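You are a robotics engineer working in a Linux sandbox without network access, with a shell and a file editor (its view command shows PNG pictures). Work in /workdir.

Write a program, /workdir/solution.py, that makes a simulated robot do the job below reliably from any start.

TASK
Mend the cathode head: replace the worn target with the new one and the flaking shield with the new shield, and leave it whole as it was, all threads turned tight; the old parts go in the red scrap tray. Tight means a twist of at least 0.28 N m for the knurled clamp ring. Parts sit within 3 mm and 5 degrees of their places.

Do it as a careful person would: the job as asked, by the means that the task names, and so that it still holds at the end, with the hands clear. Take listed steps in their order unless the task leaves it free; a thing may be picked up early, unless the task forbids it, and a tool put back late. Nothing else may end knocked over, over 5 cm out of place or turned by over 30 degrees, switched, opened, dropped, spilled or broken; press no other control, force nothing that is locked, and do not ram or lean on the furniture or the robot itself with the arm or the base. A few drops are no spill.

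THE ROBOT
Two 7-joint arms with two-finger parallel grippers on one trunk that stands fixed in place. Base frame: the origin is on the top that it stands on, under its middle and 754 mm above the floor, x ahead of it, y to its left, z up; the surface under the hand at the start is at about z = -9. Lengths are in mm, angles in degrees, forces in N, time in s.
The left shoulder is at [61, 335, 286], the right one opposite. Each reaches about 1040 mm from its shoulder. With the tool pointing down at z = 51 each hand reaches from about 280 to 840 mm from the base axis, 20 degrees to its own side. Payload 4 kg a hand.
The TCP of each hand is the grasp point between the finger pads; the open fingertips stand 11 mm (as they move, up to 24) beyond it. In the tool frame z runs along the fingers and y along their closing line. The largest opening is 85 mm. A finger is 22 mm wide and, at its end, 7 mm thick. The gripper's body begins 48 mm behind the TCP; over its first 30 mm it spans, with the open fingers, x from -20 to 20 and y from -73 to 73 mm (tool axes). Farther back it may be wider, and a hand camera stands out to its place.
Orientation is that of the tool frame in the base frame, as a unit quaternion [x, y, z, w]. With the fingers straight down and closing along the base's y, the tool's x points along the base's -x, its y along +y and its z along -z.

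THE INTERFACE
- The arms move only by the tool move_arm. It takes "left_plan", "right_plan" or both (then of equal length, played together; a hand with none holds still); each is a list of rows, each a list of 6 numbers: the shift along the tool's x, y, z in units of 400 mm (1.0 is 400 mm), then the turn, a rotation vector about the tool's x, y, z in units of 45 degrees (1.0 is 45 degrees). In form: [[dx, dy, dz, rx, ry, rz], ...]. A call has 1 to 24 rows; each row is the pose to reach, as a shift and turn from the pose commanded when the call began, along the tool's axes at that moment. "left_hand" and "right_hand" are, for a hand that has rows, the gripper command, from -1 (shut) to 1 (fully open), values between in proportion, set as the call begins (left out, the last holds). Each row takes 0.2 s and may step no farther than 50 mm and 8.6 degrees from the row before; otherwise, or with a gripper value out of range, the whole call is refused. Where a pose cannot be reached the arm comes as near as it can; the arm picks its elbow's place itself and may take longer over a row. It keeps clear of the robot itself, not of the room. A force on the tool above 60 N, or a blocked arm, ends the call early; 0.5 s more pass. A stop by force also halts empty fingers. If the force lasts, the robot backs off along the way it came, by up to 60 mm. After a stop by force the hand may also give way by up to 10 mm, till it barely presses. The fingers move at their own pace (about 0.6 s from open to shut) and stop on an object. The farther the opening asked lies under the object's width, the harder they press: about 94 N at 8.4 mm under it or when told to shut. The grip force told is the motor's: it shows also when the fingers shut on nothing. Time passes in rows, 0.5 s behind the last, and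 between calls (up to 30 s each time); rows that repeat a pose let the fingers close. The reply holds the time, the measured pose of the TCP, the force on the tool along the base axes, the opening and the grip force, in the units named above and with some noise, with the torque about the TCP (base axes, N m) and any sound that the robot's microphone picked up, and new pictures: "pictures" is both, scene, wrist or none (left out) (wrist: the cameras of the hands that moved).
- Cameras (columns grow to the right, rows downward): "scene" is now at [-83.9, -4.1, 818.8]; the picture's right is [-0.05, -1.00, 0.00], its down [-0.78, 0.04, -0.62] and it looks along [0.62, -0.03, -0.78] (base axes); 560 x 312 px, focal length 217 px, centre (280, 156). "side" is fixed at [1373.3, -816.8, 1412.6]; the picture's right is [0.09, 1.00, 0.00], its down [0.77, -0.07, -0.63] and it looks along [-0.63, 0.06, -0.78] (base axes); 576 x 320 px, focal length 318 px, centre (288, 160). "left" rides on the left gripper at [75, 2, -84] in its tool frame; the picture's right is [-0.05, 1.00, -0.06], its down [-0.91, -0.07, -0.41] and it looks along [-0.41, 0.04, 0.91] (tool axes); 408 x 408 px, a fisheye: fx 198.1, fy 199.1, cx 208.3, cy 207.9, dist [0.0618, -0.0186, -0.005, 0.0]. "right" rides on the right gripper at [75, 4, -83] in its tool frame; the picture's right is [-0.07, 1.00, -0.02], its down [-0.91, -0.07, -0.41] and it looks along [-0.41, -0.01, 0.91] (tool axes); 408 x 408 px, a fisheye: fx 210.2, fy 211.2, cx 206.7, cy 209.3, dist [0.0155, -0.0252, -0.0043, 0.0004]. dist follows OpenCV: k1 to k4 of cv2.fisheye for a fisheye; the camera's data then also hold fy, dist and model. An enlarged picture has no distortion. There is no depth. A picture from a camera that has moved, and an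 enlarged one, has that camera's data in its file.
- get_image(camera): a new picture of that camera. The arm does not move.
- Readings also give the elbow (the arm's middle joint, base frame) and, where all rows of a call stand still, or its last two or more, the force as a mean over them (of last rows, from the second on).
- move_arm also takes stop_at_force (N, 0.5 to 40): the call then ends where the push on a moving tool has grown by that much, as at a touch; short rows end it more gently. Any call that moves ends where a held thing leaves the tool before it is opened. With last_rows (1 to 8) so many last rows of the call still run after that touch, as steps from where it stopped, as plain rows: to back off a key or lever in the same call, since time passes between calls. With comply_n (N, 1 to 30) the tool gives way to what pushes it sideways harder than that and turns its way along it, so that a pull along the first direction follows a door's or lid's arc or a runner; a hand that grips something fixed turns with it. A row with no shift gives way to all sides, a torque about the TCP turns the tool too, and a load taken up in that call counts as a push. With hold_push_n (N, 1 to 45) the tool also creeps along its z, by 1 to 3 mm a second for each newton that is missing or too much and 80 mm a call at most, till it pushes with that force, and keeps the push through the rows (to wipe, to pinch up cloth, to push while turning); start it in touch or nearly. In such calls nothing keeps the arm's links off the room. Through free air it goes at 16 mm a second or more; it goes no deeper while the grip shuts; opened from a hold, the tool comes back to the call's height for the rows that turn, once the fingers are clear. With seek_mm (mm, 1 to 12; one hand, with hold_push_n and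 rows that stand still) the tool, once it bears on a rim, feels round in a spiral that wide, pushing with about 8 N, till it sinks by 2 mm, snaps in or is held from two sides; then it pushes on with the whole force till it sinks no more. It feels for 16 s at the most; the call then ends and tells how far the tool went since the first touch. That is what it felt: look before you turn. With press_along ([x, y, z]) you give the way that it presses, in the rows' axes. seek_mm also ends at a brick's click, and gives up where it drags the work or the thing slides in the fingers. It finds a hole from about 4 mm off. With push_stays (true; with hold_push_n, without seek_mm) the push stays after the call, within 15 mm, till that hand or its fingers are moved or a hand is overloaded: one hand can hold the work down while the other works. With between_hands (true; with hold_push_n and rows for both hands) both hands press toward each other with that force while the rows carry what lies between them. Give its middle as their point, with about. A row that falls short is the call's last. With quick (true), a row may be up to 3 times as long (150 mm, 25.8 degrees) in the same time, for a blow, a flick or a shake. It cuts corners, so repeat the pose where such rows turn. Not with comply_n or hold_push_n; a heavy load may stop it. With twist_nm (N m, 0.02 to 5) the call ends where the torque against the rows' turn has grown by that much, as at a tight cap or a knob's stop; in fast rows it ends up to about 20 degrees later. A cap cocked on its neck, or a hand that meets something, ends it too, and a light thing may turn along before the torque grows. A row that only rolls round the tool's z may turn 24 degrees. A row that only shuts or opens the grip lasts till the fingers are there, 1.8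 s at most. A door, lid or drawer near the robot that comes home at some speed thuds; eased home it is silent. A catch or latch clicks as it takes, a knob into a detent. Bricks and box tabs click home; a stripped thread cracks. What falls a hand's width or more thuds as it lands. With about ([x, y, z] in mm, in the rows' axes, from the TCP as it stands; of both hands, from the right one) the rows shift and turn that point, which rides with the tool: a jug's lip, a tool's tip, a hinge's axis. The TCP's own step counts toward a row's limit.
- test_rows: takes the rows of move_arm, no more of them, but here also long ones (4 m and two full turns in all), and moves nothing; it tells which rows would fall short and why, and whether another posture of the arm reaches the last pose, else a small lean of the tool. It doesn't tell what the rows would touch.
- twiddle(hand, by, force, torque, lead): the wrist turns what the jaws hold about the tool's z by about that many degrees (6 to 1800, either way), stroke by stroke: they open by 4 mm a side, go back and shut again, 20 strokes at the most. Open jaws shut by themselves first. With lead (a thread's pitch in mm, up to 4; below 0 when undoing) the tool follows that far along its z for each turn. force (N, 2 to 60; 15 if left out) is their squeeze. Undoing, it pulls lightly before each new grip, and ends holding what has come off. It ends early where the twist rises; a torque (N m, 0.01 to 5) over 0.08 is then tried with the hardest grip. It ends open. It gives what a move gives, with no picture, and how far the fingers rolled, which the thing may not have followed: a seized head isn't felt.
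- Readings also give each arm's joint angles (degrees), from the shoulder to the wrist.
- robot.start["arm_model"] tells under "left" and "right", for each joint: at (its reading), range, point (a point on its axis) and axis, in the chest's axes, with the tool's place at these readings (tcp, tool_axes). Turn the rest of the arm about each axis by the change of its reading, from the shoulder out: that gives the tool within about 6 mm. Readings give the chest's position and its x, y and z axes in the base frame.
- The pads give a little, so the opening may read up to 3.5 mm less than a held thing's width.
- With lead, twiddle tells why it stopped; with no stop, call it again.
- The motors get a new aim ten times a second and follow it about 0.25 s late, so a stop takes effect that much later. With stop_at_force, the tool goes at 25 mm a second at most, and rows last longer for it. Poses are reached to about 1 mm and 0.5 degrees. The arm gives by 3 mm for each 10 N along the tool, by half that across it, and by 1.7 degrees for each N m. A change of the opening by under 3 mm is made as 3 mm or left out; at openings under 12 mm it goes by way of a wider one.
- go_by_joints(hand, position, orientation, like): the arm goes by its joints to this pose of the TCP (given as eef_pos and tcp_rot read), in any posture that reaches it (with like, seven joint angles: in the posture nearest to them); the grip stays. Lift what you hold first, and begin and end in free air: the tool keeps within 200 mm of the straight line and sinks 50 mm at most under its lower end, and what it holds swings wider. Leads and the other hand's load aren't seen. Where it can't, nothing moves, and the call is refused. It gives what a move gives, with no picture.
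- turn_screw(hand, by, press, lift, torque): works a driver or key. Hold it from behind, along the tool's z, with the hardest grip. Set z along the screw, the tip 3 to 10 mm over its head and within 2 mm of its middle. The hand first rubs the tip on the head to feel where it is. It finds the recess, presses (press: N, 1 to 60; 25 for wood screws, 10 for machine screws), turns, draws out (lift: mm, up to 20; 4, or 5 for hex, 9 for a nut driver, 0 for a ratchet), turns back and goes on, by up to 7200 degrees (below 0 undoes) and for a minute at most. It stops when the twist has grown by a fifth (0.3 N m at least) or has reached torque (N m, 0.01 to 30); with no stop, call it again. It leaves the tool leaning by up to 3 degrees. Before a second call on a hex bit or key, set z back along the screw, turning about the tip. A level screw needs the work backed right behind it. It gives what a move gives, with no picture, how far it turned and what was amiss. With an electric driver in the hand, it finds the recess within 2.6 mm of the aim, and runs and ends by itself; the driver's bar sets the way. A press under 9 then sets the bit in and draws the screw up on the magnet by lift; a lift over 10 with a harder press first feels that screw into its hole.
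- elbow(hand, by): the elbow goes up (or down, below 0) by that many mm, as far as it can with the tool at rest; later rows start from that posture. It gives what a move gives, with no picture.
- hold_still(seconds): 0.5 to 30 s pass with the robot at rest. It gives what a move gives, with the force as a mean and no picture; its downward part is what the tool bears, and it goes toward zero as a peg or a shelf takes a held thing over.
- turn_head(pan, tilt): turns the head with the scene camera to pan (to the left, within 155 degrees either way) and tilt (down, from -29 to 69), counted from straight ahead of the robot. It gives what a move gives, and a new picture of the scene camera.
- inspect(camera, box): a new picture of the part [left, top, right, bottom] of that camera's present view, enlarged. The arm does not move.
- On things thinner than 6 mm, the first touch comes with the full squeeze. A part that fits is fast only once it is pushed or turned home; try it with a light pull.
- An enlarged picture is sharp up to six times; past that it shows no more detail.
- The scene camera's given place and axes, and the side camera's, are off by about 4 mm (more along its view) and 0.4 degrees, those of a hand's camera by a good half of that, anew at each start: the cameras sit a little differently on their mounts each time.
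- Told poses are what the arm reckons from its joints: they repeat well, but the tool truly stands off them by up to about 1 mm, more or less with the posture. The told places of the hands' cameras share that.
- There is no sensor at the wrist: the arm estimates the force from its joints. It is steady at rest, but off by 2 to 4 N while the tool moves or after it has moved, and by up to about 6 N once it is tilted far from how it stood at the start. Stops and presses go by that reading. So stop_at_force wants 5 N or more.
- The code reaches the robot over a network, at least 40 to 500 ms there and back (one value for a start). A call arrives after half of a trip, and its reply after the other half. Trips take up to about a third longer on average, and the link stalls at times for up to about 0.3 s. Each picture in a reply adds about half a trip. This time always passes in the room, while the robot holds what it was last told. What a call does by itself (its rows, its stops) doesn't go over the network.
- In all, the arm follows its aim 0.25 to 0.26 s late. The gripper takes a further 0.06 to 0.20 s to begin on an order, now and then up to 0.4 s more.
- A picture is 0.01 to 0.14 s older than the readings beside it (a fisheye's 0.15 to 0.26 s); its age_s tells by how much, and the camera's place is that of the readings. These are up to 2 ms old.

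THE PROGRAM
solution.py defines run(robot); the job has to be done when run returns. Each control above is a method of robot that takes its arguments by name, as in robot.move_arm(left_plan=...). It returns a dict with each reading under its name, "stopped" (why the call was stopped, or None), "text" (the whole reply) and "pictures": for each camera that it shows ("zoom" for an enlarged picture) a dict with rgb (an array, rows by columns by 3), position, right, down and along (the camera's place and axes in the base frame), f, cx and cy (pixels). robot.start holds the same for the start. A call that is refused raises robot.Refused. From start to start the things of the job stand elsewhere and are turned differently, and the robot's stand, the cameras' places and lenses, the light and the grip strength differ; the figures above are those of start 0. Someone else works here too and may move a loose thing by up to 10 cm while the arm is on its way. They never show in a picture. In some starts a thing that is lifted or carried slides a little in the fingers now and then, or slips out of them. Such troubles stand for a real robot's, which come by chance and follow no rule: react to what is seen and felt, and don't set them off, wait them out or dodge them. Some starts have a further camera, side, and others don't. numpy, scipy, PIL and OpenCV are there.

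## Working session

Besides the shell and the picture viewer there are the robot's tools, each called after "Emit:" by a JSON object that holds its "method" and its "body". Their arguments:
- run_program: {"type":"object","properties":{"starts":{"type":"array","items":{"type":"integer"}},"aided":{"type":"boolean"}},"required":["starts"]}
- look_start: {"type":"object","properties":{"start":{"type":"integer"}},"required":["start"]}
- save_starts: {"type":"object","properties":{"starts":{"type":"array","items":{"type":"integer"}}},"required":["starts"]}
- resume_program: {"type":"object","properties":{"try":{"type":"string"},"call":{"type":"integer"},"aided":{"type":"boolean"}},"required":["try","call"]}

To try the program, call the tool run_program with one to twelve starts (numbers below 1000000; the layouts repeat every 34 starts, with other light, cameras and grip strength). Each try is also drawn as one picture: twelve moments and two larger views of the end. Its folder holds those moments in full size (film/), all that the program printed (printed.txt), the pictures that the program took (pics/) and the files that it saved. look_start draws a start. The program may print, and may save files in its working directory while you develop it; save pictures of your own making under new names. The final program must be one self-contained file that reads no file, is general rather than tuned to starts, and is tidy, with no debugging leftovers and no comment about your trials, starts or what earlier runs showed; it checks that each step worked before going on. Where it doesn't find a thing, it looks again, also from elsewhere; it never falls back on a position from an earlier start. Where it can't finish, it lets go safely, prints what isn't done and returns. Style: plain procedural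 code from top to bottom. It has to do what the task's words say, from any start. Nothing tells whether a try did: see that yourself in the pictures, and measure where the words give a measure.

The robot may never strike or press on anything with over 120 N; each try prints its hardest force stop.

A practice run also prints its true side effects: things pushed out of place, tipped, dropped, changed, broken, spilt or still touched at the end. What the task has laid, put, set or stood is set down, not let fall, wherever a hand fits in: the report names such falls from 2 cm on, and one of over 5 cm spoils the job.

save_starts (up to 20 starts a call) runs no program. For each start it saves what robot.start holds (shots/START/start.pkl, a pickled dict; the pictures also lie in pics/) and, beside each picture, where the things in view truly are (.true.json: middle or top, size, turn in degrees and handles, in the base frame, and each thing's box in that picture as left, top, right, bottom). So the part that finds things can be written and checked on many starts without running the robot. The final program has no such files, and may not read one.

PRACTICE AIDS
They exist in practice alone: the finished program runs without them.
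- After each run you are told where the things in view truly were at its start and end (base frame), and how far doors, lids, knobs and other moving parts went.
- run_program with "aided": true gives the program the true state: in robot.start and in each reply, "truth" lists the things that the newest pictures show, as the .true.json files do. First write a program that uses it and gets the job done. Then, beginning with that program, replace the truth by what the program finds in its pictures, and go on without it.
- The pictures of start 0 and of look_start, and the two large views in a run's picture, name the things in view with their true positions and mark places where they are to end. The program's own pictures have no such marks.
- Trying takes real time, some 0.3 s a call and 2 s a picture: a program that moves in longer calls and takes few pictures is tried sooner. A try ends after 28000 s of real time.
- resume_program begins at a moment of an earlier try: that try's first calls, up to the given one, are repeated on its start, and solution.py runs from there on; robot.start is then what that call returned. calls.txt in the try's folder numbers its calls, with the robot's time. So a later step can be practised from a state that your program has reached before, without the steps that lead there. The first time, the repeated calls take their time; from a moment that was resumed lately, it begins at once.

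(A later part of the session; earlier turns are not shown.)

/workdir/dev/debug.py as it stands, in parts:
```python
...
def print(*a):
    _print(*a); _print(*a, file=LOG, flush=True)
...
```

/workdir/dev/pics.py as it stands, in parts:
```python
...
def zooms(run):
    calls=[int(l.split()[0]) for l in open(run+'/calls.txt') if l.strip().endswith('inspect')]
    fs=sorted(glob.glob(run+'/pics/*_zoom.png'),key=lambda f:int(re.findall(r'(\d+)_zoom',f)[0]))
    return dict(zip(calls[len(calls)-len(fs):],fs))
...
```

```bash
cd /workdir && cat dev/build.sh dev/debug.py dev/t17.py dev/x_flip.py dev/resume.py dev/ld.py dev/lg.sh dev/pics.py dev/ed.py; ls runs | tail -30; ls old
```

```text
#!/bin/bash
cd /workdir
cat src/[a-z]_*.py > solution.py
[ "$1" = final ] || cat dev/debug.py >> solution.py
python -m py_compile solution.py && wc -l solution.py


# ---------------- development logging ----------------
import pickle, time, traceback, copy
np.set_printoptions(suppress=True, linewidth=220, precision=2)
DBG = dict(calls=0, depth=0, truth={}, snaps={})
def _short(v):
    if isinstance(v, np.ndarray):
        if v.shape == (3, 3):
            l, a = lean_and_azimuth(v); return "R(az%.0f,lean%.1f)" % (a, np.linalg.norm(l))
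        return str(v.round(2) if np.abs(v).max() > 1.01 else v.round(3)) if v.size < 12 else "arr"
    if isinstance(v, dict): return "view" if "rgb" in v else "{" + ",".join(_short(x) for x in v.values()) + "}"
    if isinstance(v, (list, tuple)): return "(" + ",".join(_short(x) for x in v[:4]) + ")"
    if isinstance(v, float): return "%.2f" % v
    if callable(v): return getattr(v, "__name__", "f")
    return str(v)[:110]
LOG = open("log.txt", "w")
JOINTS = open("joints.txt", "w")
_print = print
def print(*a):
    _print(*a); _print(*a, file=LOG, flush=True)
def _log(*a): _print("%4d %5.0f" % (DBG["calls"], W["reply"]["time_s"]), " " * DBG["depth"], *a, file=LOG, flush=True)
def _true(name):
    t = DBG["truth"].get({"head": "cathode head", "clamp ring": "knurled clamp ring"}.get(name, name))
    return "" if not t else "TRUE %s %s tilt %s yaw %s" % (t["centre"][:2], t["foot_top_z"], t.get("tilt"), t["yaw"])
def _wrap(name, enter=False, after=None):
    f = globals()[name]
    def g(*a, **k):
        if enter: _log(">", name, *[_short(x) for x in a])
        DBG["depth"] += 1
        try: r = f(*a, **k)
        finally: DBG["depth"] -= 1
        if after: _log(name, *[_short(x[0] if isinstance(x, tuple) else x) for x in a], "->", _short(r), after(r, *a))
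        return r
    g.__name__ = name
    globals()[name] = g
for _n in "fetch set_down move_part unscrew_ring tighten_ring sight release survey scrap mount take_ring_off snap_shield pull_off".split(): _wrap(_n, True)
_wrap("spot_in", after=lambda r, v, n, *a: (_short(top_of(n)) + " tilt %.1f " % angle(W["at"][n][1], UP) + " q %s " % DBG.get("q") if r else "") + _true(n))
_wrap("measure_hold", after=lambda r, h: _short(W["held"]) + " q %s w %.1f" % (DBG.get("q"), opening(h)))
_wrap("calibrate", after=lambda r, h: "trim %s scale %.4f floor %.1f bal %s" % (W["trim"][h], W["scale"], W["floor"], W["balance"]))
_wrap("find_kit", after=lambda r: "%s %s scale %s " % (_short(W["board"]), _short(W["tray"]), W["scale"]) + " ".join(n + _short(top_of(n)) for n in ("head", "new target", "new shield")))
_wrap("sight_tray", after=lambda r, h: _short(W["tray"]))
for _n in "seat_error lower_onto_head plan_grip wring".split(): _wrap(_n, after=lambda *a: "")
_wrap("still_there", after=lambda r, h, n: "q %s %s " % (DBG.get("q"), _short(top_of(n))) + _true(n))
_wrap("resting_poses", after=lambda *a: "")
_fit_body = fit_body
def fit_body(*a):
    r = _fit_body(*a); DBG["body"] = r; return r
_wrap("search", after=lambda r, h, n, p: _short(DBG.get("body")) + (_short(middle_of(n, *W["at"][n])) + _short(W["at"][n][1]) + " q %s " % DBG.get("q") if r else "") + _true(n))
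_recognise = recognise
def recognise(*a, **k):
    r = _recognise(*a, **k); DBG["q"] = [round(x[2], 2) for x in r[:1]]; return r
class _Robot:
    def __init__(s, r): s.r = r; s.start = r.start; s.Refused = r.Refused
    def __getattr__(s, n):
        def call(**k):
            r = getattr(s.r, n)(**k); DBG["calls"] += 1
            for t in r.get("truth") or []: DBG["truth"][t["name"]] = t
            if n in ("move_arm", "go_by_joints"):
                h = k.get("hand") or ("left" if "left_plan" in k else "right")
                _print(DBG["calls"], h, r[h + "_joint angles"], r[h + "_eef_pos"], r[h + "_elbow"], "SHORT" if "out of reach" in r["text"] else "", file=JOINTS, flush=True)
            if n == "move_arm":
                h = "left" if "left_plan" in k else "right"
                o = {a: b for a, b in k.items() if not a.endswith("_plan")}
                snd = [l for l in r["text"].split("\n") if "sound" in l.lower() or "heard" in l.lower()]
                if DBG.get("all") or r["stopped"] or snd or set(o) - {h + "_hand"} or (o and len(k[h + "_plan"]) == 1):
                    R = Rotation.from_quat(r[h + "_tcp_rot"]).as_matrix()
                    _log("  move", {a[:9]: _short(b) for a, b in o.items()}, r[h + "_eef_pos"], _short(R), "F", r[h + "_wrist_force"], "T", r[h + "_torque"][2], "w", r[h + "_gripper_width"], "g", r[h + "_grip_force"], (r["stopped"] or "")[:110], *snd)
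            return r
        return call
_persist = persist
def persist(step, *a):
    if DBG["depth"] == 0 and step is not calibrate:
        DBG["n"] = DBG.get("n", 0) + 1
        if DBG["n"] < DBG.get("skip", 0): return
        DBG["snaps"][DBG["calls"]] = copy.deepcopy({k: v for k, v in W.items() if k not in ("robot", "reply", "lens")} | dict(n=DBG["n"], lens={h: {k: v for k, v in l.items() if k != "rgb"} for h, l in W["lens"].items()}))
    return _persist(step, *a)
_run = run
def run(robot):
    try: _run(_Robot(robot))
    except Exception: print(traceback.format_exc())
    _log("END cpu %.0f" % time.process_time())
    pickle.dump(DBG["snaps"], open("snaps.pkl", "wb"))
exec(open('/workdir/dev/ld.py').read())
from pics import zooms,load
def test(run0,snap,run,calls,name,place,hand):
    S=pickle.load(open(f'/workdir/runs/{run0}/snaps.pkl','rb')); W.clear(); W.update(S[snap]); W['unseen']=set(); Z=zooms('/workdir/runs/'+run)
    vs=[view_of(load(Z[c]),hand) for c in calls]; t=time.time()
    F=resting_poses(vs,name,np.array(place+[0.0]))
    out='%s %s %s t%.0f'%(run[-2:],calls,name,time.time()-t)
    seen=[]
    for s,m,a in F:
        if all(np.linalg.norm(m-x)>3 for x in seen) and len(seen)<3: out+=' | %.2f %s%s'%(s,m.round().astype(int),a.round(1) if not seen else ''); seen.append(m)
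    return out
T=[]
T.append(('037_start85',141,'037_start85',(160,164),'new target',[634,56],'left'))
T.append(('037_start85',141,'037_start85',(264,268,271),'new target',[476,107],'left'))
T.append(('037_start85',141,'037_start85',(276,278,281),'new target',[456,59],'left'))
T.append(('037_start85',141,'037_start85',(276,278,281),'clamp ring',[456,59],'left'))
T.append(('037_start85',141,'037_start85',(276,278,281),'new shield',[456,59],'left'))
T.append(('037_start85',141,'037_start85',(300,304,309),'new target',[695,79],'left'))
T.append(('037_start85',141,'037_start85',(318,323,325),'new target',[675,318],'left'))
T.append(('037_start85',141,'037_start85',(318,323,325),'new shield',[675,318],'left'))
T.append(('037_start85',141,'037_start85',(375,380,385),'new target',[934,99],'left'))
T.append(('037_start85',141,'037_start85',(375,380,385),'worn target',[934,99],'left'))
T.append(('037_start85',141,'037_start85',(375,380,385),'flaking shield',[934,99],'left'))
from multiprocessing import Pool
cv2.setNumThreads(1)
with Pool(4) as p:
    for r in p.starmap(test,T): print(r)
def flip(hand, name, lean0, lean1, roll):
    _, p, R = 0, *grip_pose(name, *W["at"][name], frame((bearing(top_of(name) - shoulder(hand)) + roll) if abs(W["at"][name][1][2]) > 0.5 else bearing(-W["at"][name][1]), lean0))
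    top, axis = W["at"][name]
    az = lean_and_azimuth(R)[1]
    width = 2 * shape(name, "radius")
    travel(hand, clear_of(name, p, R, 22), R, width + PLAY)
    go(hand, p, R, step=4, stop_at_force=8)
    fingers(hand, width - 6)
    p, R = pose(hand)
    W["held"] = (name, R.T @ (top - p), R.T @ axis)
    place = place_aside(hand, name)
    go(hand, p + 70 * UP, step=10)
    R = frame(az, lean1)
    p = flat(place) + (W["floor"] + half_height(name, R @ W["held"][2])) * UP - R @ middle_of(name, *W["held"][1:])
    go(hand, p + 90 * UP, R)
    go(hand, p + 10 * UP, R, step=10)
    go(hand, p - 5 * UP, R, step=3, stop_at_force=6)
    release(hand)
    _log("FLIPPED", name, _short(W["at"][name]))
    sight(hand, name)
_begin2 = begin
def begin(robot):
    _begin2(robot)
    DBG["depth"] += 1
    for a in FLIPS:
        if W["at"][a[0]][1][2] > 0.7: locate(a[0])
        flip(W["hand"], *a)
    DBG["depth"] -= 1
def tighten_ring(): raise Stuck("end of test")
import sys,pickle,base64,os
run,call=sys.argv[1],int(sys.argv[2])
S=pickle.load(open(f'/workdir/runs/{run}/snaps.pkl','rb'))
if call not in S: print({k:v['n'] for k,v in S.items()}); sys.exit()
os.system('/workdir/dev/build.sh')
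open('/workdir/solution.py','a').write(f'''
def begin(robot):
    import base64
    W.update(pickle.loads(base64.b64decode({base64.b64encode(pickle.dumps(S[call]))!r})), robot=robot, reply=robot.start)
    W.setdefault("clinging", {{"clamp ring"}} if W["n"] <= 4 else set()); W.setdefault("unseen", set())
    for l in W["lens"].values(): l["rgb"]=np.zeros((408,408,3) if "dist" in l else (312,560,3))
    if "scene" not in W["lens"]: W["lens"]["scene"]=robot.r.get_image(camera="scene")["pictures"]["scene"]
    DBG["skip"]=W["n"]; DBG["calls"]={call}
'''+(open(sys.argv[3]).read() if len(sys.argv)>3 else ''))
import pickle,glob,time,sys
sys.path.insert(0,'/workdir/dev')
for f in sorted(glob.glob('/workdir/src/[a-z]_*.py')):
    if 'v0' not in f: exec(compile(open(f).read(),f,'exec'))
np.set_printoptions(suppress=True,linewidth=200,precision=2)
def P(d):
    c=dict(d['pic']); c['rgb']=cv2.imdecode(c['rgb'],1); return c
def ttop(T,n):
    t=T[n]; return np.array([t['centre'][0],t['centre'][1],t['centre'][2]+t['size'][2]/2])
#!/bin/bash
# usage: lg.sh run from to [exclude-regex]
r=/workdir/runs/${1/_/_start}
awk -v a=$2 -v b=$3 '($1+0>=a && $1+0<=b && $1 ~ /^[0-9]+$/){p=1} ($1 ~ /^[0-9]+$/ && ($1+0>b || $1+0<a)){p=0} p' $r/log.txt | grep -v "${4:-XXXX}" | sed 's/stopped in row/row/; s/(right hand)//; s/(left hand)//; s/spot_in view//; s/the force on the tool changed by as much as was asked.*now l[a-z]*/FORCE/; s/the torque grew by the amount asked.*/TWIST/; s/the force on the tool changed.*now l*/FORCE/; s/  */ /g; s/\[ /[/g' | cut -c1-${W:-190}
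import sys,glob,json,re
import numpy as np
from PIL import Image
sys.path.insert(0,'/workdir/dev')
def zooms(run):
    calls=[int(l.split()[0]) for l in open(run+'/calls.txt') if l.strip().endswith('inspect')]
    fs=sorted(glob.glob(run+'/pics/*_zoom.png'),key=lambda f:int(re.findall(r'(\d+)_zoom',f)[0]))
    return dict(zip(calls[len(calls)-len(fs):],fs))
def load(f):
    d=json.load(open(f[:-4]+'.json')); d['rgb']=np.array(Image.open(f).convert('RGB')); return d
if __name__=='__main__':
    from mont import mont
    fs=[]
    for a in sys.argv[1:]:
        if '_' in a: Z=zooms('/workdir/runs/'+a.replace('_','_start'))
        else: fs.append(Z[int(a)])
    mont(fs,'/workdir/dev/m.png',min(len(fs),4),408 if len(fs)<5 else 340)
def rep(f,a,b,n=1):
    f='/workdir/'+f if '/' in f else __import__('glob').glob('/workdir/src/%s_*.py'%f)[0]
    s=open(f).read()
    assert s.count(a)>=1 and (n==0 or s.count(a)==n),(f,s.count(a),a[:70])
    open(f,'w').write(s.replace(a,b))
def fn(f,name,b):
    import re
    f=__import__('glob').glob('/workdir/src/%s_*.py'%f)[0]
    s=open(f).read()
    m=re.search(r'^def %s\(.*?(?=^\S|\Z)'%name,s,re.S|re.M); assert m,name
    open(f,'w').write(s[:m.start()]+(b.strip('\n')+'\n\n\n' if b else '')+s[m.end():])
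031_start29
032_start29
033_start29
034_start42
035_start42
036_start68
036_start69
036_start70
036_start71
036_start72
036_start73
036_start74
036_start75
036_start76
036_start77
036_start78
036_start79
037_start71
037_start77
037_start78
037_start80
037_start81
037_start82
037_start83
037_start84
037_start85
037_start86
037_start87
037_start88
038_start88
a_motion_v0.py
src_016
src_ctx5
src_ctx6
src_ctx7
```

```bash
cd /workdir && ls runs/037_start88 runs/038_start88; diff <(sed -n '/^def grip_pose/,/^def pitch_of/p' old/src_ctx7/d_plan.py) <(sed -n '/^def grip_pose/,/^def pitch_of/p' src/d_plan.py); cat dev/x.py | tail -3; W=200 dev/lg.sh 038_88 0 900 "XXX" | head -120
```

```text
runs/037_start88:
calls.txt
film
film.png
joints.txt
log.txt
pics
printed.txt
snaps.pkl
solution.py

runs/038_start88:
calls.txt
film
film.png
joints.txt
log.txt
pics
printed.txt
snaps.pkl
solution.py
2c2
<     """The pose, turned from R as little as may be, in which the fingers close across a part."""
---
>     """The pose, turned from R as little as may be, in which the fingers close across a part and end short of its foot."""
10c10,12
<         tips = tips + near_end * max(3.7 + 11 * side_on - half - (tips - middle) @ near_end, 0)
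---
>         too_deep = max((3.7 if end_on > 0 else 2.2) + 11 * side_on - half - (tips - middle) @ near_end, 0)
>         slide = min(2 * too_deep, 4)
>         tips = tips + np.copysign(slide, R[:, 0] @ near_end) * R[:, 0] + (too_deep - slide * side_on) * near_end
    DBG["depth"] -= 1
def tighten_ring(): raise Stuck("end of test")
FLIPS=[("clamp ring",-33,57,0),("new target",-33,57,20),("clamp ring",-33,57,0),("new target",-33,57,0)]
 145 301 > sight left clamp ring
 147 303 clamp ring [552.79 14.05 26.6 ] 40 -> True [554.26 14.25 24.94] tilt 0.7 q [1.0] TRUE [553.0, 14.0] [5.0, 26.0] tilt 0 yaw 112.0
 149 308 move {'stop_at_f': '8'} [558.6, 13.0, 32.8] R(az-33,lean26.6) F [0.0, 0.9, -0.2] T 0.09 w 59.1 g 0.1 
 150 310 move {'left_hand': '-0.05'} [558.4, 12.8, 32.7] R(az-33,lean26.6) F [0.1, 0.8, -0.5] T 0.07 w 46.4 g 28.3 
 154 320 move {'stop_at_f': '6'} [539.6, 25.5, 36.1] R(az-33,lean57.3) F [0.6, -0.4, 3.2] T -0.1 w 46.4 g 27.9 row 6 : FORCE
 154 322 > release left
 155 322 move {'left_hand': '0.33'} [539.6, 25.5, 36.0] R(az-33,lean57.2) F [0.7, -0.6, 2.4] T -0.11 w 56.8 g 0.1 
 156 326 FLIPPED clamp ring ([545.12 20.67 31.04],[-0.84 0.53 0.1 ])
 156 326 > sight left clamp ring
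 164 340 resting_poses (view,view,view) clamp ring [545.12 20.67 27.33] -> (([698.77 39.37 30.58],[-0.55 0.17 0.82]),([552.41 18.8 29.05],[-0.84 0.54 -0.01])) 
 170 376 search left clamp ring [545.12 20.67 27.33] -> True (0.77,[697.89 38.25 29.55],[-0.44 0.22 0.87])[697.89 38.25 29.55][0.44 -0.22 -0.87] q [] TRUE [551.0, 18.0] [-4.0, 61.0] tilt 90 yaw 57.0
 170 376 > sight left new target
 172 379 new target [601.67 -120.62 16.79] 40 -> True [601.56 -120.4 17.86] tilt 0.5 q [1.0] TRUE [601.0, -121.0] [5.0, 15.0] tilt 0 yaw -116.0
 174 384 move {'stop_at_f': '8'} [608.0, -122.0, 35.8] R(az-22,lean9.9) F [-0.4, -0.7, 0.8] T 0.03 w 48.8 g 0.1 
 175 386 move {'left_hand': '-0.31'} [607.7, -122.1, 36.4] R(az-22,lean9.9) F [-0.4, 0.2, 1.6] T 0.06 w 30.0 g 0.7 
 179 396 move {'stop_at_f': '6'} [553.2, -18.6, 57.2] R(az-20,lean57.8) F [1.8, -1.4, 2.8] T -0.08 w 29.6 g 0.0 row 4 : FORCE
 179 398 > release left
 180 398 move {'left_hand': '0.07'} [553.3, -18.7, 58.0] R(az-20,lean57.8) F [1.8, -2.2, 4.5] T -0.06 w 45.6 g 0.1 
 181 401 FLIPPED new target ([566.74 -21.4 43.3 ],[-0.88 0.18 0.44])
 181 401 > sight left new target
 190 431 resting_poses (view,view,view) new target [566.74 -21.4 17.11] -> (([600.79 -124.3 11.87],[-0.08 -0.02 1. ]),([554.81 21.78 30.21],[-0.36 0.12 0.93])) 
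 196 467 search left new target [566.74 -21.4 17.11] -> True (0.88,[599.9 -124.52 11.57],[0.05 -0.02 1. ])[599.9 -124.52 11.57][0.05 -0.02 1. ] q [1.0] TRUE [599.0, -125.0] [5.0, 15.0] tilt 0 yaw -118
 198 474 move {'left_hand': '0.40'} [703.5, 36.8, 96.3] R(az-26,lean2.8) F [-0.8, 0.3, 0.1] T -0.04 w 59.5 g 0.1 
 199 474 move {'stop_at_f': '8'} [703.5, 36.5, 43.4] R(az-26,lean3.6) F [-0.8, -0.1, 1.0] T 0.11 w 59.5 g 0.1 
 200 478 move {'left_hand': '-0.05'} [702.9, 34.8, 43.9] R(az-26,lean3.7) F [-1.6, -4.2, 0.9] T 0.11 w 48.4 g 35.6 
 201 480 move {} [686.8, 42.8, 43.6] R(az-25,lean6.6) F [0.9, 0.1, 0.9] T -0.07 w 48.4 g 35.4 row 8 : the arm was blocked; the commanded pose is now the measured one
 204 488 move {'stop_at_f': '6'} [544.9, 17.6, 57.3] R(az-25,lean57.5) F [3.1, -2.4, -6.3] T 0.12 w 48.0 g 34.8 row 3 : FORCE
 204 489 > release left
 205 489 move {'left_hand': '0.33'} [545.0, 17.5, 57.6] R(az-25,lean57.5) F [2.2, -2.0, 1.2] T -0.04 w 56.8 g 0.0 
 206 494 FLIPPED clamp ring ([563.4 10.25 45.2 ],[0.91 -0.42 0.01])
 206 494 > sight left clamp ring
 213 508 resting_poses (view,view,view) clamp ring [563.4 10.25 27.33] -> (([557.88 11.82 45.26],[-0.05 0.32 0.95])) 
 221 553 search left clamp ring [563.4 10.25 27.33] -> True (0.65,[558.28 12.82 44.61],[-0.56 0.2 0.8 ])[558.28 12.82 44.61][0.56 -0.2 -0.8 ] q [] TRUE [519.0, 22.0] [5.0, 26.0] tilt 180 yaw 36.0
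 221 553 > sight left new target
 223 556 new target [600.14 -124.64 16.68] 40 -> True [600.24 -124.24 16.87] tilt 0.3 q [1.0] TRUE [599.0, -125.0] [5.0, 15.0] tilt 0 yaw -118.0
 225 561 move {'stop_at_f': '8'} [605.2, -128.0, 35.7] R(az-40,lean3.0) F [-0.4, 0.4, 0.8] T 0.03 w 48.8 g 0.1 
 226 563 move {'left_hand': '-0.31'} [605.7, -129.0, 38.7] R(az-40,lean3.0) F [0.2, 0.1, 3.0] T 0.15 w 29.6 g 0.4 
 230 573 move {'stop_at_f': '6'} [465.2, 74.6, 39.8] R(az-39,lean52.1) F [1.0, -1.0, 3.4] T 0.03 w 29.6 g 0.0 
 230 575 > release left
 231 575 move {'left_hand': '0.07'} [465.3, 74.8, 39.3] R(az-39,lean52.1) F [0.7, -0.8, 3.5] T 0.05 w 45.6 g 0.0 
 232 578 FLIPPED new target ([475.52 65.51 21.36],[-0.62 0.54 0.57])
 232 578 > sight left new target
 240 594 resting_poses (view,view,view) new target [475.52 65.51 17.11] -> (([576.19 -27.64 11.19],[-0.46 0.57 0.68]),([561.66 11.98 68.43],[-0.49 0.2 0.85]),([603.6 16.41 15.02],[-0.72 0.19 0.66])) 
 254 656 search left new target [475.52 65.51 17.11] -> True (0.73,[562.08 12.23 47.72],[-0.53 0.24 0.82])[562.08 12.23 47.72][0.53 -0.24 -0.82] q [] TRUE [600.0, -125.0] [5.0, 15.0] tilt 0 yaw -118.0
 254 656 > mount new target 1.00
 254 656 > sight left new target
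 261 670 resting_poses (view,view,view) new target [564.77 11.02 17.11] -> (([601.11 -124.2 11.28],[-0.05 0.03 1. ])) 
 267 706 search left new target [564.77 11.02 17.11] -> True (0.88,[600.79 -123.93 10.94],[0.07 0.01 1. ])[600.79 -123.93 10.94][0.07 0.01 1. ] q [1.0] TRUE [600.0, -125.0] [5.0, 15.0] tilt 0 yaw -118
 267 706 plan_grip left new target head -> (2.91,[602.05 -123.63 32.89],R(az-10,lean3.3)) 
 267 706 plan_grip right new target head -> (2.77,[601.61 -123.97 33.16],R(az21,lean0.8)) 
 267 706 > fetch left new target head
 267 706 plan_grip left new target head -> (2.91,[602.05 -123.63 32.89],R(az-10,lean3.3)) 
 269 712 new target [601.15 -123.88 16.03] 16 -> True [599.68 -124.36 16.87] tilt 0.2 q [1.0] TRUE [600.0, -125.0] [5.0, 15.0] tilt 0 yaw -118.0
 271 714 move {'stop_at_f': '8'} [600.0, -123.9, 34.1] R(az-10,lean3.1) F [-0.6, -0.2, 1.2] T -0.06 w 48.8 g 0.1 
 272 715 move {'left_hand': '-0.29'} [600.0, -124.0, 34.0] R(az-10,lean3.1) F [-0.7, -0.2, 1.2] T -0.05 w 35.2 g 20.0 
 274 718 measure_hold left -> True (new target,[0.18 0.18 17.66],[-0.05 0. -1. ]) q [0.9] w 35.2
 276 718 still_there left clamp ring -> False q [] [564.03 10.76 36.42] TRUE [519.0, 22.0] [5.0, 26.0] tilt 180 yaw 36.0
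 277 718 still_there left new shield -> True q [0.93] [459.27 -97.88 48.98] TRUE [458.0, -98.0] [5.0, 47.0] tilt 0 yaw 13.0
 278 718 move {} [696.6, 35.7, 104.2] R(az-24,lean2.8) F [-0.9, 0.5, 0.9] T -0.19 w 30.4 g 0.1 row 19 : the held thing left the tool; the commanded pose is now the measured one
 279 724 move {'left_hand': '0.14'} [696.5, 35.8, 104.1] R(az-24,lean2.9) F [-0.5, 0.3, 0.6] T -0.16 w 48.4 g 0.1 
Trying again: the new target is not in the fingers
 279 724 > mount new target 1.00
 279 724 > sight left clamp ring
 286 737 resting_poses (view,view,view) clamp ring [564.03 10.76 27.33] -> (([558.13 11.95 46.04],[-0.05 0.32 0.95])) 
 294 783 search left clamp ring [564.03 10.76 27.33] -> True (0.66,[559.45 12.63 43.42],[-0.26 0.16 0.95])[559.45 12.63 43.42][0.26 -0.16 -0.95] q [] TRUE [519.0, 22.0] [5.0, 26.0] tilt 180 yaw 36.0
 294 783 > sight left new target
 296 788 new target [695.88 35.75 17.11] 40 -> True [684.03 15.01 16.62] tilt 0.6 q [1.0] TRUE [683.0, 14.0] [5.0, 15.0] tilt 0 yaw -131.0
 296 788 plan_grip left new target head -> (356.30,[681.85 10.57 35.56],R(az63,lean27.0)) 
 296 788 plan_grip right new target head -> (350.39,[681.51 10.75 35.56],R(az59,lean27.0)) 
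 296 788 > move_part new target board
 296 788 plan_grip left new target board -> (353.08,[681.85 10.57 35.56],R(az-117,lean27.0)) 
 296 788 plan_grip right new target board -> (349.12,[681.51 10.75 35.56],R(az59,lean27.0)) 
 296 788 > fetch left new target board
 296 788 plan_grip left new target board -> (353.08,[681.85 10.57 35.56],R(az-117,lean27.0)) 
 298 794 new target [684.03 15.01 16.62] 16 -> True [683. 14.21 16.88] tilt 0.2 q [1.0] TRUE [683.0, 14.0] [5.0, 15.0] tilt 0 yaw -131.0
 300 796 move {'stop_at_f': '8'} [680.7, 9.3, 35.4] R(az-117,lean27.2) F [0.1, 1.1, 1.4] T -0.04 w 48.4 g 0.0 
 301 797 move {'left_hand': '-0.29'} [680.7, 9.1, 35.9] R(az-117,lean27.2) F [0.4, 1.1, 1.5] T -0.04 w 35.2 g 20.9 
 303 800 measure_hold left -> True (new target,[3.52 -0.09 20.13],[-0.45 0.01 -0.89]) q [0.93] w 35.2
 303 800 > set_down left board
 305 800 still_there left clamp ring -> False q [] [562.09 10.97 33.69] TRUE [519.0, 22.0] [5.0, 26.0] tilt 180 yaw 36.0
 306 800 still_there left new shield -> True q [0.93] [459.27 -97.88 48.98] TRUE [458.0, -98.0] [5.0, 47.0] tilt 0 yaw 13.0
 308 806 measure_hold left -> True (new target,[3.82 0.19 20.06],[-0.45 0.01 -0.89]) q [0.87] w 35.2
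 309 806 move {'stop_at_f': '6'} [485.5, 60.2, 39.9] R(az-33,lean27.1) F [0.2, 1.9, 0.1] T 0.11 w 35.2 g 21.2 
 310 812 move {'stop_at_f': '6'} [486.3, 58.9, 35.9] R(az-33,lean27.1) F [-0.9, 2.0, 0.1] T 0.07 w 35.2 g 21.2 row 5 : FORCE
 310 813 > release left
 311 813 move {'left_hand': '0.07'} [486.3, 58.9, 35.8] R(az-33,lean27.1) F [-0.8, 2.0, 0.1] T 0.07 w 45.6 g 0.1 
 312 816 > sight left clamp ring
 320 830 resting_poses (view,view,view) clamp ring [562.09 10.97 27.33] -> (([559.67 12.61 42.68],[-0.24 0.18 0.95])) 
 326 867 search left clamp ring [562.09 10.97 27.33] -> True (0.66,[558.38 12.3 43.63],[-0.36 0.3 0.88])[558.38 12.3 43.63][0.36 -0.3 -0.88] q [] TRUE [519.0, 22.0] [5.0, 26.0] tilt 180 yaw 36.0
 326 867 > sight left new target
 328 870 new target [481.26 61.66 16.3 ] 40 -> True [482.11 62.73 17.14] tilt 0.7 q [1.0] TRUE [481.0, 62.0] [5.0, 15.0] tilt 0 yaw -47.0
 328 870 plan_grip left new target head -> (0.00,[482.09 62.76 34.03],R(az-32,lean0.0)) 
 328 870 plan_grip right new target head -> (2.91,[481.68 62.06 34.13],R(az43,lean3.1)) 
 328 870 > fetch left new target head
 328 870 plan_grip left new target head -> (0.00,[482.09 62.76 34.03],R(az-32,lean0.0)) 
 330 876 new target [482.11 62.73 17.14] 16 -> True [481.23 62.22 16.83] tilt 0.3 q [0.76] TRUE [481.0, 62.0] [5.0, 15.0] tilt 0 yaw -47.0
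 332 877 move {'stop_at_f': '8'} [481.4, 62.7, 33.3] R(az-32,lean0.2) F [0.1, 0.2, 2.0] T 0.05 w 48.4 g 0.0 
 333 879 move {'left_hand': '-0.29'} [481.1, 62.6, 33.0] R(az-32,lean0.3) F [0.3, 0.3, 1.5] T 0.07 w 35.2 g 20.4 
 335 881 measure_hold left -> True (new target,[0.01 -0.06 16.85],[0.01 -0. -1. ]) q [0.78] w 35.2
 337 881 still_there left clamp ring -> False q [] [562.07 9.19 34.62] TRUE [519.0, 22.0] [5.0, 26.0] tilt 180 yaw 36.0
 338 881 still_there left new shield -> True q [0.84] [459.27 -97.88 48.98] TRUE [458.0, -98.0] [5.0, 47.0] tilt 0 yaw 13.0
 341 889 measure_hold left -> True (new target,[-0.23 -0.16 16.88],[0.02 -0.01 -1. ]) q [0.9] w 35.2
 342 889 head [696.97 38.74 20.47] 12 -> False TRUE [557.0, 12.0] [0.0, 79.0] tilt 15 yaw -21.0
 343 889 head [696.97 38.74 20.47] 120 -> False TRUE [557.0, 12.0] [0.0, 79.0] tilt 15 yaw -21.0
 343 889 > sight left head
 346 893 head [696.97 38.74 20.47] 40 -> False TRUE [557.0, 12.0] [0.0, 79.0] tilt 15 yaw -21.0
 347 893 head [696.97 38.74 20.47] 130 -> False TRUE [557.0, 12.0] [0.0, 79.0] tilt 15 yaw -21.0
 349 895 head [696.97 38.74 19.9 ] 175 -> True [554.86 13.34 38.34] tilt 1.0 q [0.75] TRUE [557.0, 12.0] [0.0, 79.0] tilt 15 yaw -21.0
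 350 895 head [554.86 13.34 38.34] 20 -> False TRUE [557.0, 12.0] [0.0, 79.0] tilt 15 yaw -21.0
 352 897 head [698.11 -1.58 19.9 ] 175 -> True [554.61 13.23 37.84] tilt 0.6 q [0.95] TRUE [557.0, 12.0] [0.0, 79.0] tilt 15 yaw -21.0
 353 897 head [554.61 13.23 37.84] 20 -> True [554.85 13.36 36.82] tilt 1.8 q [0.42] TRUE [557.0, 12.0] [0.0, 79.0] tilt 15 yaw -21.0
 355 897 still_there left clamp ring -> False q [] [562.07 9.19 34.62] TRUE [519.0, 22.0] [5.0, 26.0] tilt 180 yaw 36.0
 356 897 still_there left new shield -> True q [0.87] [459.27 -97.88 48.98] TRUE [458.0, -98.0] [5.0, 47.0] tilt 0 yaw 13.0
 359 905 measure_hold left -> True (new target,[-0.36 0.11 18.23],[0.03 -0. -1. ]) q [0.86] w 35.2
 360 905 head [554.85 13.36 36.82] 12 -> False TRUE [557.0, 12.0] [0.0, 79.0] tilt 15 yaw -21.0
 361 905 head [554.85 13.36 36.82] 120 -> False TRUE [557.0, 12.0] [0.0, 79.0] tilt 15 yaw -21.0
 361 905 > sight left head
 363 907 move {} [532.0, 28.7, 251.3] R(az-32,lean2.1) F [-0.8, 0.9, 0.5] T -0.01 w 31.2 g 0.1 row 5 : the held thing left the tool; the commanded pose is now the measured one
 364 909 head [554.85 13.36 36.82] 40 -> True [553.31 12.42 35.34] tilt 1.5 q [0.75] TRUE [557.0, 12.0] [0.0, 79.0] tilt 15 yaw -21.0
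 366 909 still_there left clamp ring -> False q [] [562.07 9.19 34.62] TRUE [519.0, 22.0] [5.0, 26.0] tilt 180 yaw 36.0
```

```bash
cd /workdir && sed -n '/^def still_there/,/^def sight_tray/p' runs/037_start88/solution.py; W=200 dev/lg.sh 038_88 367 900 "XXX" | grep -n "search\|resting" | head
```

```text
def still_there(hand, name):
    """Whether the scene camera, or else the hand's, shows a part where it was last seen."""
    top, axis = W["at"][name]
    for look in (lambda: from_afar(top, 70), lambda: close_up(hand, top, 55)):
        found = recognise(look(), name, (top, axis), grid(15, 3.0), axis[None], 3.0, 0.4)
        if any(apart(f[0], top) < 16 for f in found):
            return True
    return False


def may_lie(name, top, axis, slack):
    """Whether a part could rest so: on something, askew only where it is propped, and not inside the post or a part."""
    middle = middle_of(name, top, axis)
    from_head, by_tray = apart(middle, top_of("head")), outside(W["tray"], middle) < 25
    over = middle[2] - half_height(name, axis) - W["floor"]
    highest = 58 if from_head < 45 else 20 if from_head < 100 or by_tray else 0
    lowest = 44 * W["scale"] if "target" in name and from_head < 20 else -BOARD_THICKNESS - slack
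    nearest = min([np.linalg.norm(middle - middle_of(other, *W["at"][other])) for other in loose_parts(name)] + [99])
    propped = from_head < 100 or by_tray or nearest < 55 or outside(W["board"], middle) > -25
    askew = abs(wrap(4 * angle(axis, UP))) / 4 > 18
    return lowest - 9 * (axis[2] > 0) < over < highest + slack and nearest > 18 and (propped or not askew)


def spot_in(view, name, guess, reach):
    """Records the part's pose if the picture shows it within reach of the guess."""
    slack = 6 + 0.03 * np.linalg.norm(guess[0] - view["p"]) + 22 * (W["hand"] not in W["trim"])
    if name == "head":
        found = [f for f in recognise(view, name, guess, grid(reach, 3.0), UP[None], 3.0, 0.3)
                 if -slack < f[0][2] - on_board(name, f[0])[2] < slack + 12]
    else:
        step, least = (2.5, 0.55) if reach < 60 else (3.0, 0.62)
        found = [f for f in recognise(view, name, guess, grid(reach, step), cone(guess[1], 24), step, least)
                 if may_lie(name, f[0], f[1], slack)]
    if found:
        record(name, *found[0][:2])
    return bool(found)


def spot(hand, name, reach):
    view = close_up(hand, middle_of(name, *W["at"][name]), reach + shape(name, "radius") + shape(name, "height") / 3)
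    return spot_in(view, name, W["at"][name], reach)


def spot_tumbled(hand, view, name, place):
    """Looks closely wherever a wide picture hints at the part, lying any way up. Its far rim tells its lean."""
    def poses_near(view, top, reach, least):
        found = recognise(view, name, (top, UP), grid(reach, 3.0), cone(UP, 180), 3.0, least)
        return [f for f in found if may_lie(name, f[0], f[1], 25)]

    rims = [(SHAPES[name]["radius"], depth, 0, 1) for depth in (0, SHAPES[name]["height"])]
    hints = [f for shift in grid(140, 70.0) for f in poses_near(view, place + shift + 7 * UP, 50, 0.42)[:1]]
    for top, axis, _ in sorted(hints, key=lambda f: -f[2])[:3]:
        closer, found = close_up(hand, middle_of(name, top, axis), shape(name, "radius") + 30), []
        for top, axis, quality in poses_near(closer, top + (UP - axis) * shape(name, "height") / 2, 18, 0.6):
            sign = np.sign(axis @ (closer["p"] - top))
            face = top - (sign < 0) * shape(name, "height") * axis
            found.append((quality + confirmed(closer, rims, face, sign * axis), top, axis))
        if found:
            record(name, *max(found, key=lambda f: f[0])[1:])
            return True
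    return False


def rise(hand):
    """Takes the hand straight up till it is over all that stands on the board."""
    p = W["aim"][hand][0]
    if p[2] < W["floor"] + 95:
        go(hand, flat(p) + (W["floor"] + 100) * UP, step=15)


def look_down_on(hand, point, side=0):
    """Aims the hand's camera at the point from high up: from above it, or aslant from one side or the other."""
    rise(hand)
    outward = bearing(point - shoulder(hand))
    aside = heading(outward + side * (135 if apart(point, shoulder(hand)) > 420 else 45)) * 300 * abs(side)
    p = high_over(hand, point + aside - 50 * heading(outward))
    R = frame(bearing(p - shoulder(hand)))
    for _ in range(3):
        R = turn(swing(R[:, 2], unit(point - p - R @ W["mount"][hand][0]))) @ R
    go(hand, p, R, rest=3)


def sight(hand, name):
    """Finds a thing from high up: where it was last seen, or else lying any way up, anywhere on or round the board."""
    board, places = W["board"], []
    if name in W["at"]:
        look_down_on(hand, top_of(name))
        if spot(hand, name, 40) or spot(hand, name, 130):
            return
        places = [flat(top_of(name))]
    places += [board["middle"] + along * heading(board["bearing"]) + across * heading(board["bearing"] + 90)
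               for along in (0, -240, 240) for across in (0, -240, 240)]
    for place in sorted(places, key=lambda place: apart(place, places[0])):
        top = on_board(name, place)
        for side in (0, 1, -1):
            look_down_on(hand, top, side)
            view = close_up(hand, top, 165 + shape(name, "radius"))
            if spot_in(view, name, (top, UP), 175) and spot(hand, name, 20):
                return
            if name != "head" and spot_tumbled(hand, view, name, top):
                return
    raise Stuck(f"the {name} is nowhere to be seen")


def sight_tray(hand):
6: 377 928 resting_poses (view,view,view) clamp ring [562.07 9.19 27.33] -> (([558.73 11.56 45.95],[-0.05 0.32 0.95])) 
7: 385 974 search left clamp ring [562.07 9.19 27.33] -> True (0.64,[558.53 12.64 44.02],[-0.48 0.19 0.85])[558.53 12.64 44.02][0.48 -0.19 -0.85] q [] TRUE [519.0, 22.0] [5.0, 26.0] tilt 180 yaw 36.0
11: 394 988 resting_poses (view,view,view) new target [553.93 11.58 17.11] -> (([466.73 161.85 3.24],[0.03 0.12 0.99]),([557.01 45.64 85.39],[0.3 -0.09 0.95])) 
12: 402 1033 search left new target [553.93 11.58 17.11] -> True (0.73,[466.48 161.41 2.1 ],[-0.55 0.15 0.82])[466.48 161.41 2.1 ][0.55 -0.15 -0.82] q [0.69] TRUE [466.0, 161.0] [-2.0, 8.0] tilt 0 yaw -8
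75: 477 1142 resting_poses (view,view,view) clamp ring [563.46 10.67 27.33] -> () 
76: 477 1142 search left clamp ring [563.46 10.67 27.33] -> False (0.26,[556.82 40.99 81.36],[0.46 0.6 0.65])TRUE [518.0, 22.0] [5.0, 26.0] tilt 180 yaw 36.0
77: 485 1188 resting_poses (view,view,view) clamp ring [458.17 3.47 27.33] -> () 
78: 485 1188 search left clamp ring [458.17 3.47 27.33] -> False (0.27,[552.43 5.4 95.52],[-0.28 0.73 0.62])TRUE [518.0, 22.0] [5.0, 26.0] tilt 180 yaw 36.0
79: 491 1225 resting_poses (view,view,view) clamp ring [698.11 -1.58 27.33] -> (([541.54 -9.77 93.46],[-0.33 0.63 0.71])) 
80: 499 1273 search left clamp ring [698.11 -1.58 27.33] -> False (0.23,[522.1 -4.44 89.65],[-0.53 0.64 0.55])TRUE [518.0, 22.0] [5.0, 26.0] tilt 180 yaw 36.0
```

```bash
cd /workdir && grep -n inspect runs/038_start88/calls.txt | awk '{print $2}' | tr '\n' ' ' | cut -c1-900; head -3 runs/038_start88/calls.txt; python - <<'E'
import sys; sys.path.insert(0,'dev')
from pics import zooms
print(sorted(zooms('/workdir/runs/038_start88'))[:140])
E
```

```text
19.6 19.8 19.9 20.1 20.4 20.5 40.0 42.7 47.9 57.2 62.3 74.0 76.8 79.0 81.5 90.2 103.5 110.5 123.3 125.2 127.9 132.3 140.3 157.6 172.3 186.6 200.7 214.9 228.8 230.6 238.0 247.6 247.9 252.2 262.9 265.3 273.2 282.1 282.5 282.8 287.4 299.2 300.8 303.4 334.2 337.4 340.7 370.3 373.3 376.3 379.5 424.4 427.7 431.1 461.5 464.5 467.5 501.3 504.6 507.9 537.5 549.7 552.9 556.5 587.5 591.0 594.4 626.2 631.5 635.7 640.5 652.8 656.3 663.2 666.5 669.7 700.0 703.0 706.0 712.4 718.1 718.4 718.6 718.8 731.0 734.2 737.5 768.1 780.2 783.5 787.7 793.9 799.7 800.0 800.3 800.5 806.0 823.7 827.0 830.3 860.5 863.8 867.1 870.7 875.8 881.4 881.9 882.1 882.3 888.9 889.2 889.4 893.6 893.8 895.5 895.8 897.5 897.8 898.1 898.3 898.5 905.4 905.9 906.1 908.9 909.2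 909.4 909.6 921.6 924.9 928.2 958.5 971.4 974.6 978.2 978.4 981.7 984.9 988.2 1019.6 1029.4 1033.0 1051.7 1057.1 1062.5 1062.8 1063.0 1063.2 1068.2 1073.9 1077.
1 1.2 s move_arm
2 9.1 s go_by_joints
3 9.9 s move_arm
[145, 147, 160, 162, 164, 166, 168, 170, 172, 186, 188, 190, 192, 194, 196, 209, 211, 213, 215, 219, 221, 223, 236, 238, 240, 242, 244, 246, 248, 252, 254, 257, 259, 261, 263, 265, 267, 269, 274, 275, 276, 277, 282, 284, 286, 288, 292, 294, 296, 298, 303, 304, 305, 306, 308, 316, 318, 320, 322, 324, 326, 328, 330, 335, 336, 337, 338, 341, 342, 343, 346, 347, 349, 350, 352, 353, 354, 355, 356, 359, 360, 361, 364, 365, 366, 367, 373, 375, 377, 379, 383, 385, 387, 388, 390, 392, 394, 396, 400, 402, 410, 412, 417, 418, 419, 420, 422, 424, 426, 427, 428, 433, 434, 435, 440, 442, 443, 448, 450, 452, 453, 454, 456, 457, 462, 463, 464, 470, 473, 475, 477, 479, 483, 485, 487, 489, 491, 493, 497, 499]
```

```bash
cd /workdir && python dev/pics.py 038_88 160 162 164 166 168 170 396 400 402 192 194 196
```

```text
(no output)
```

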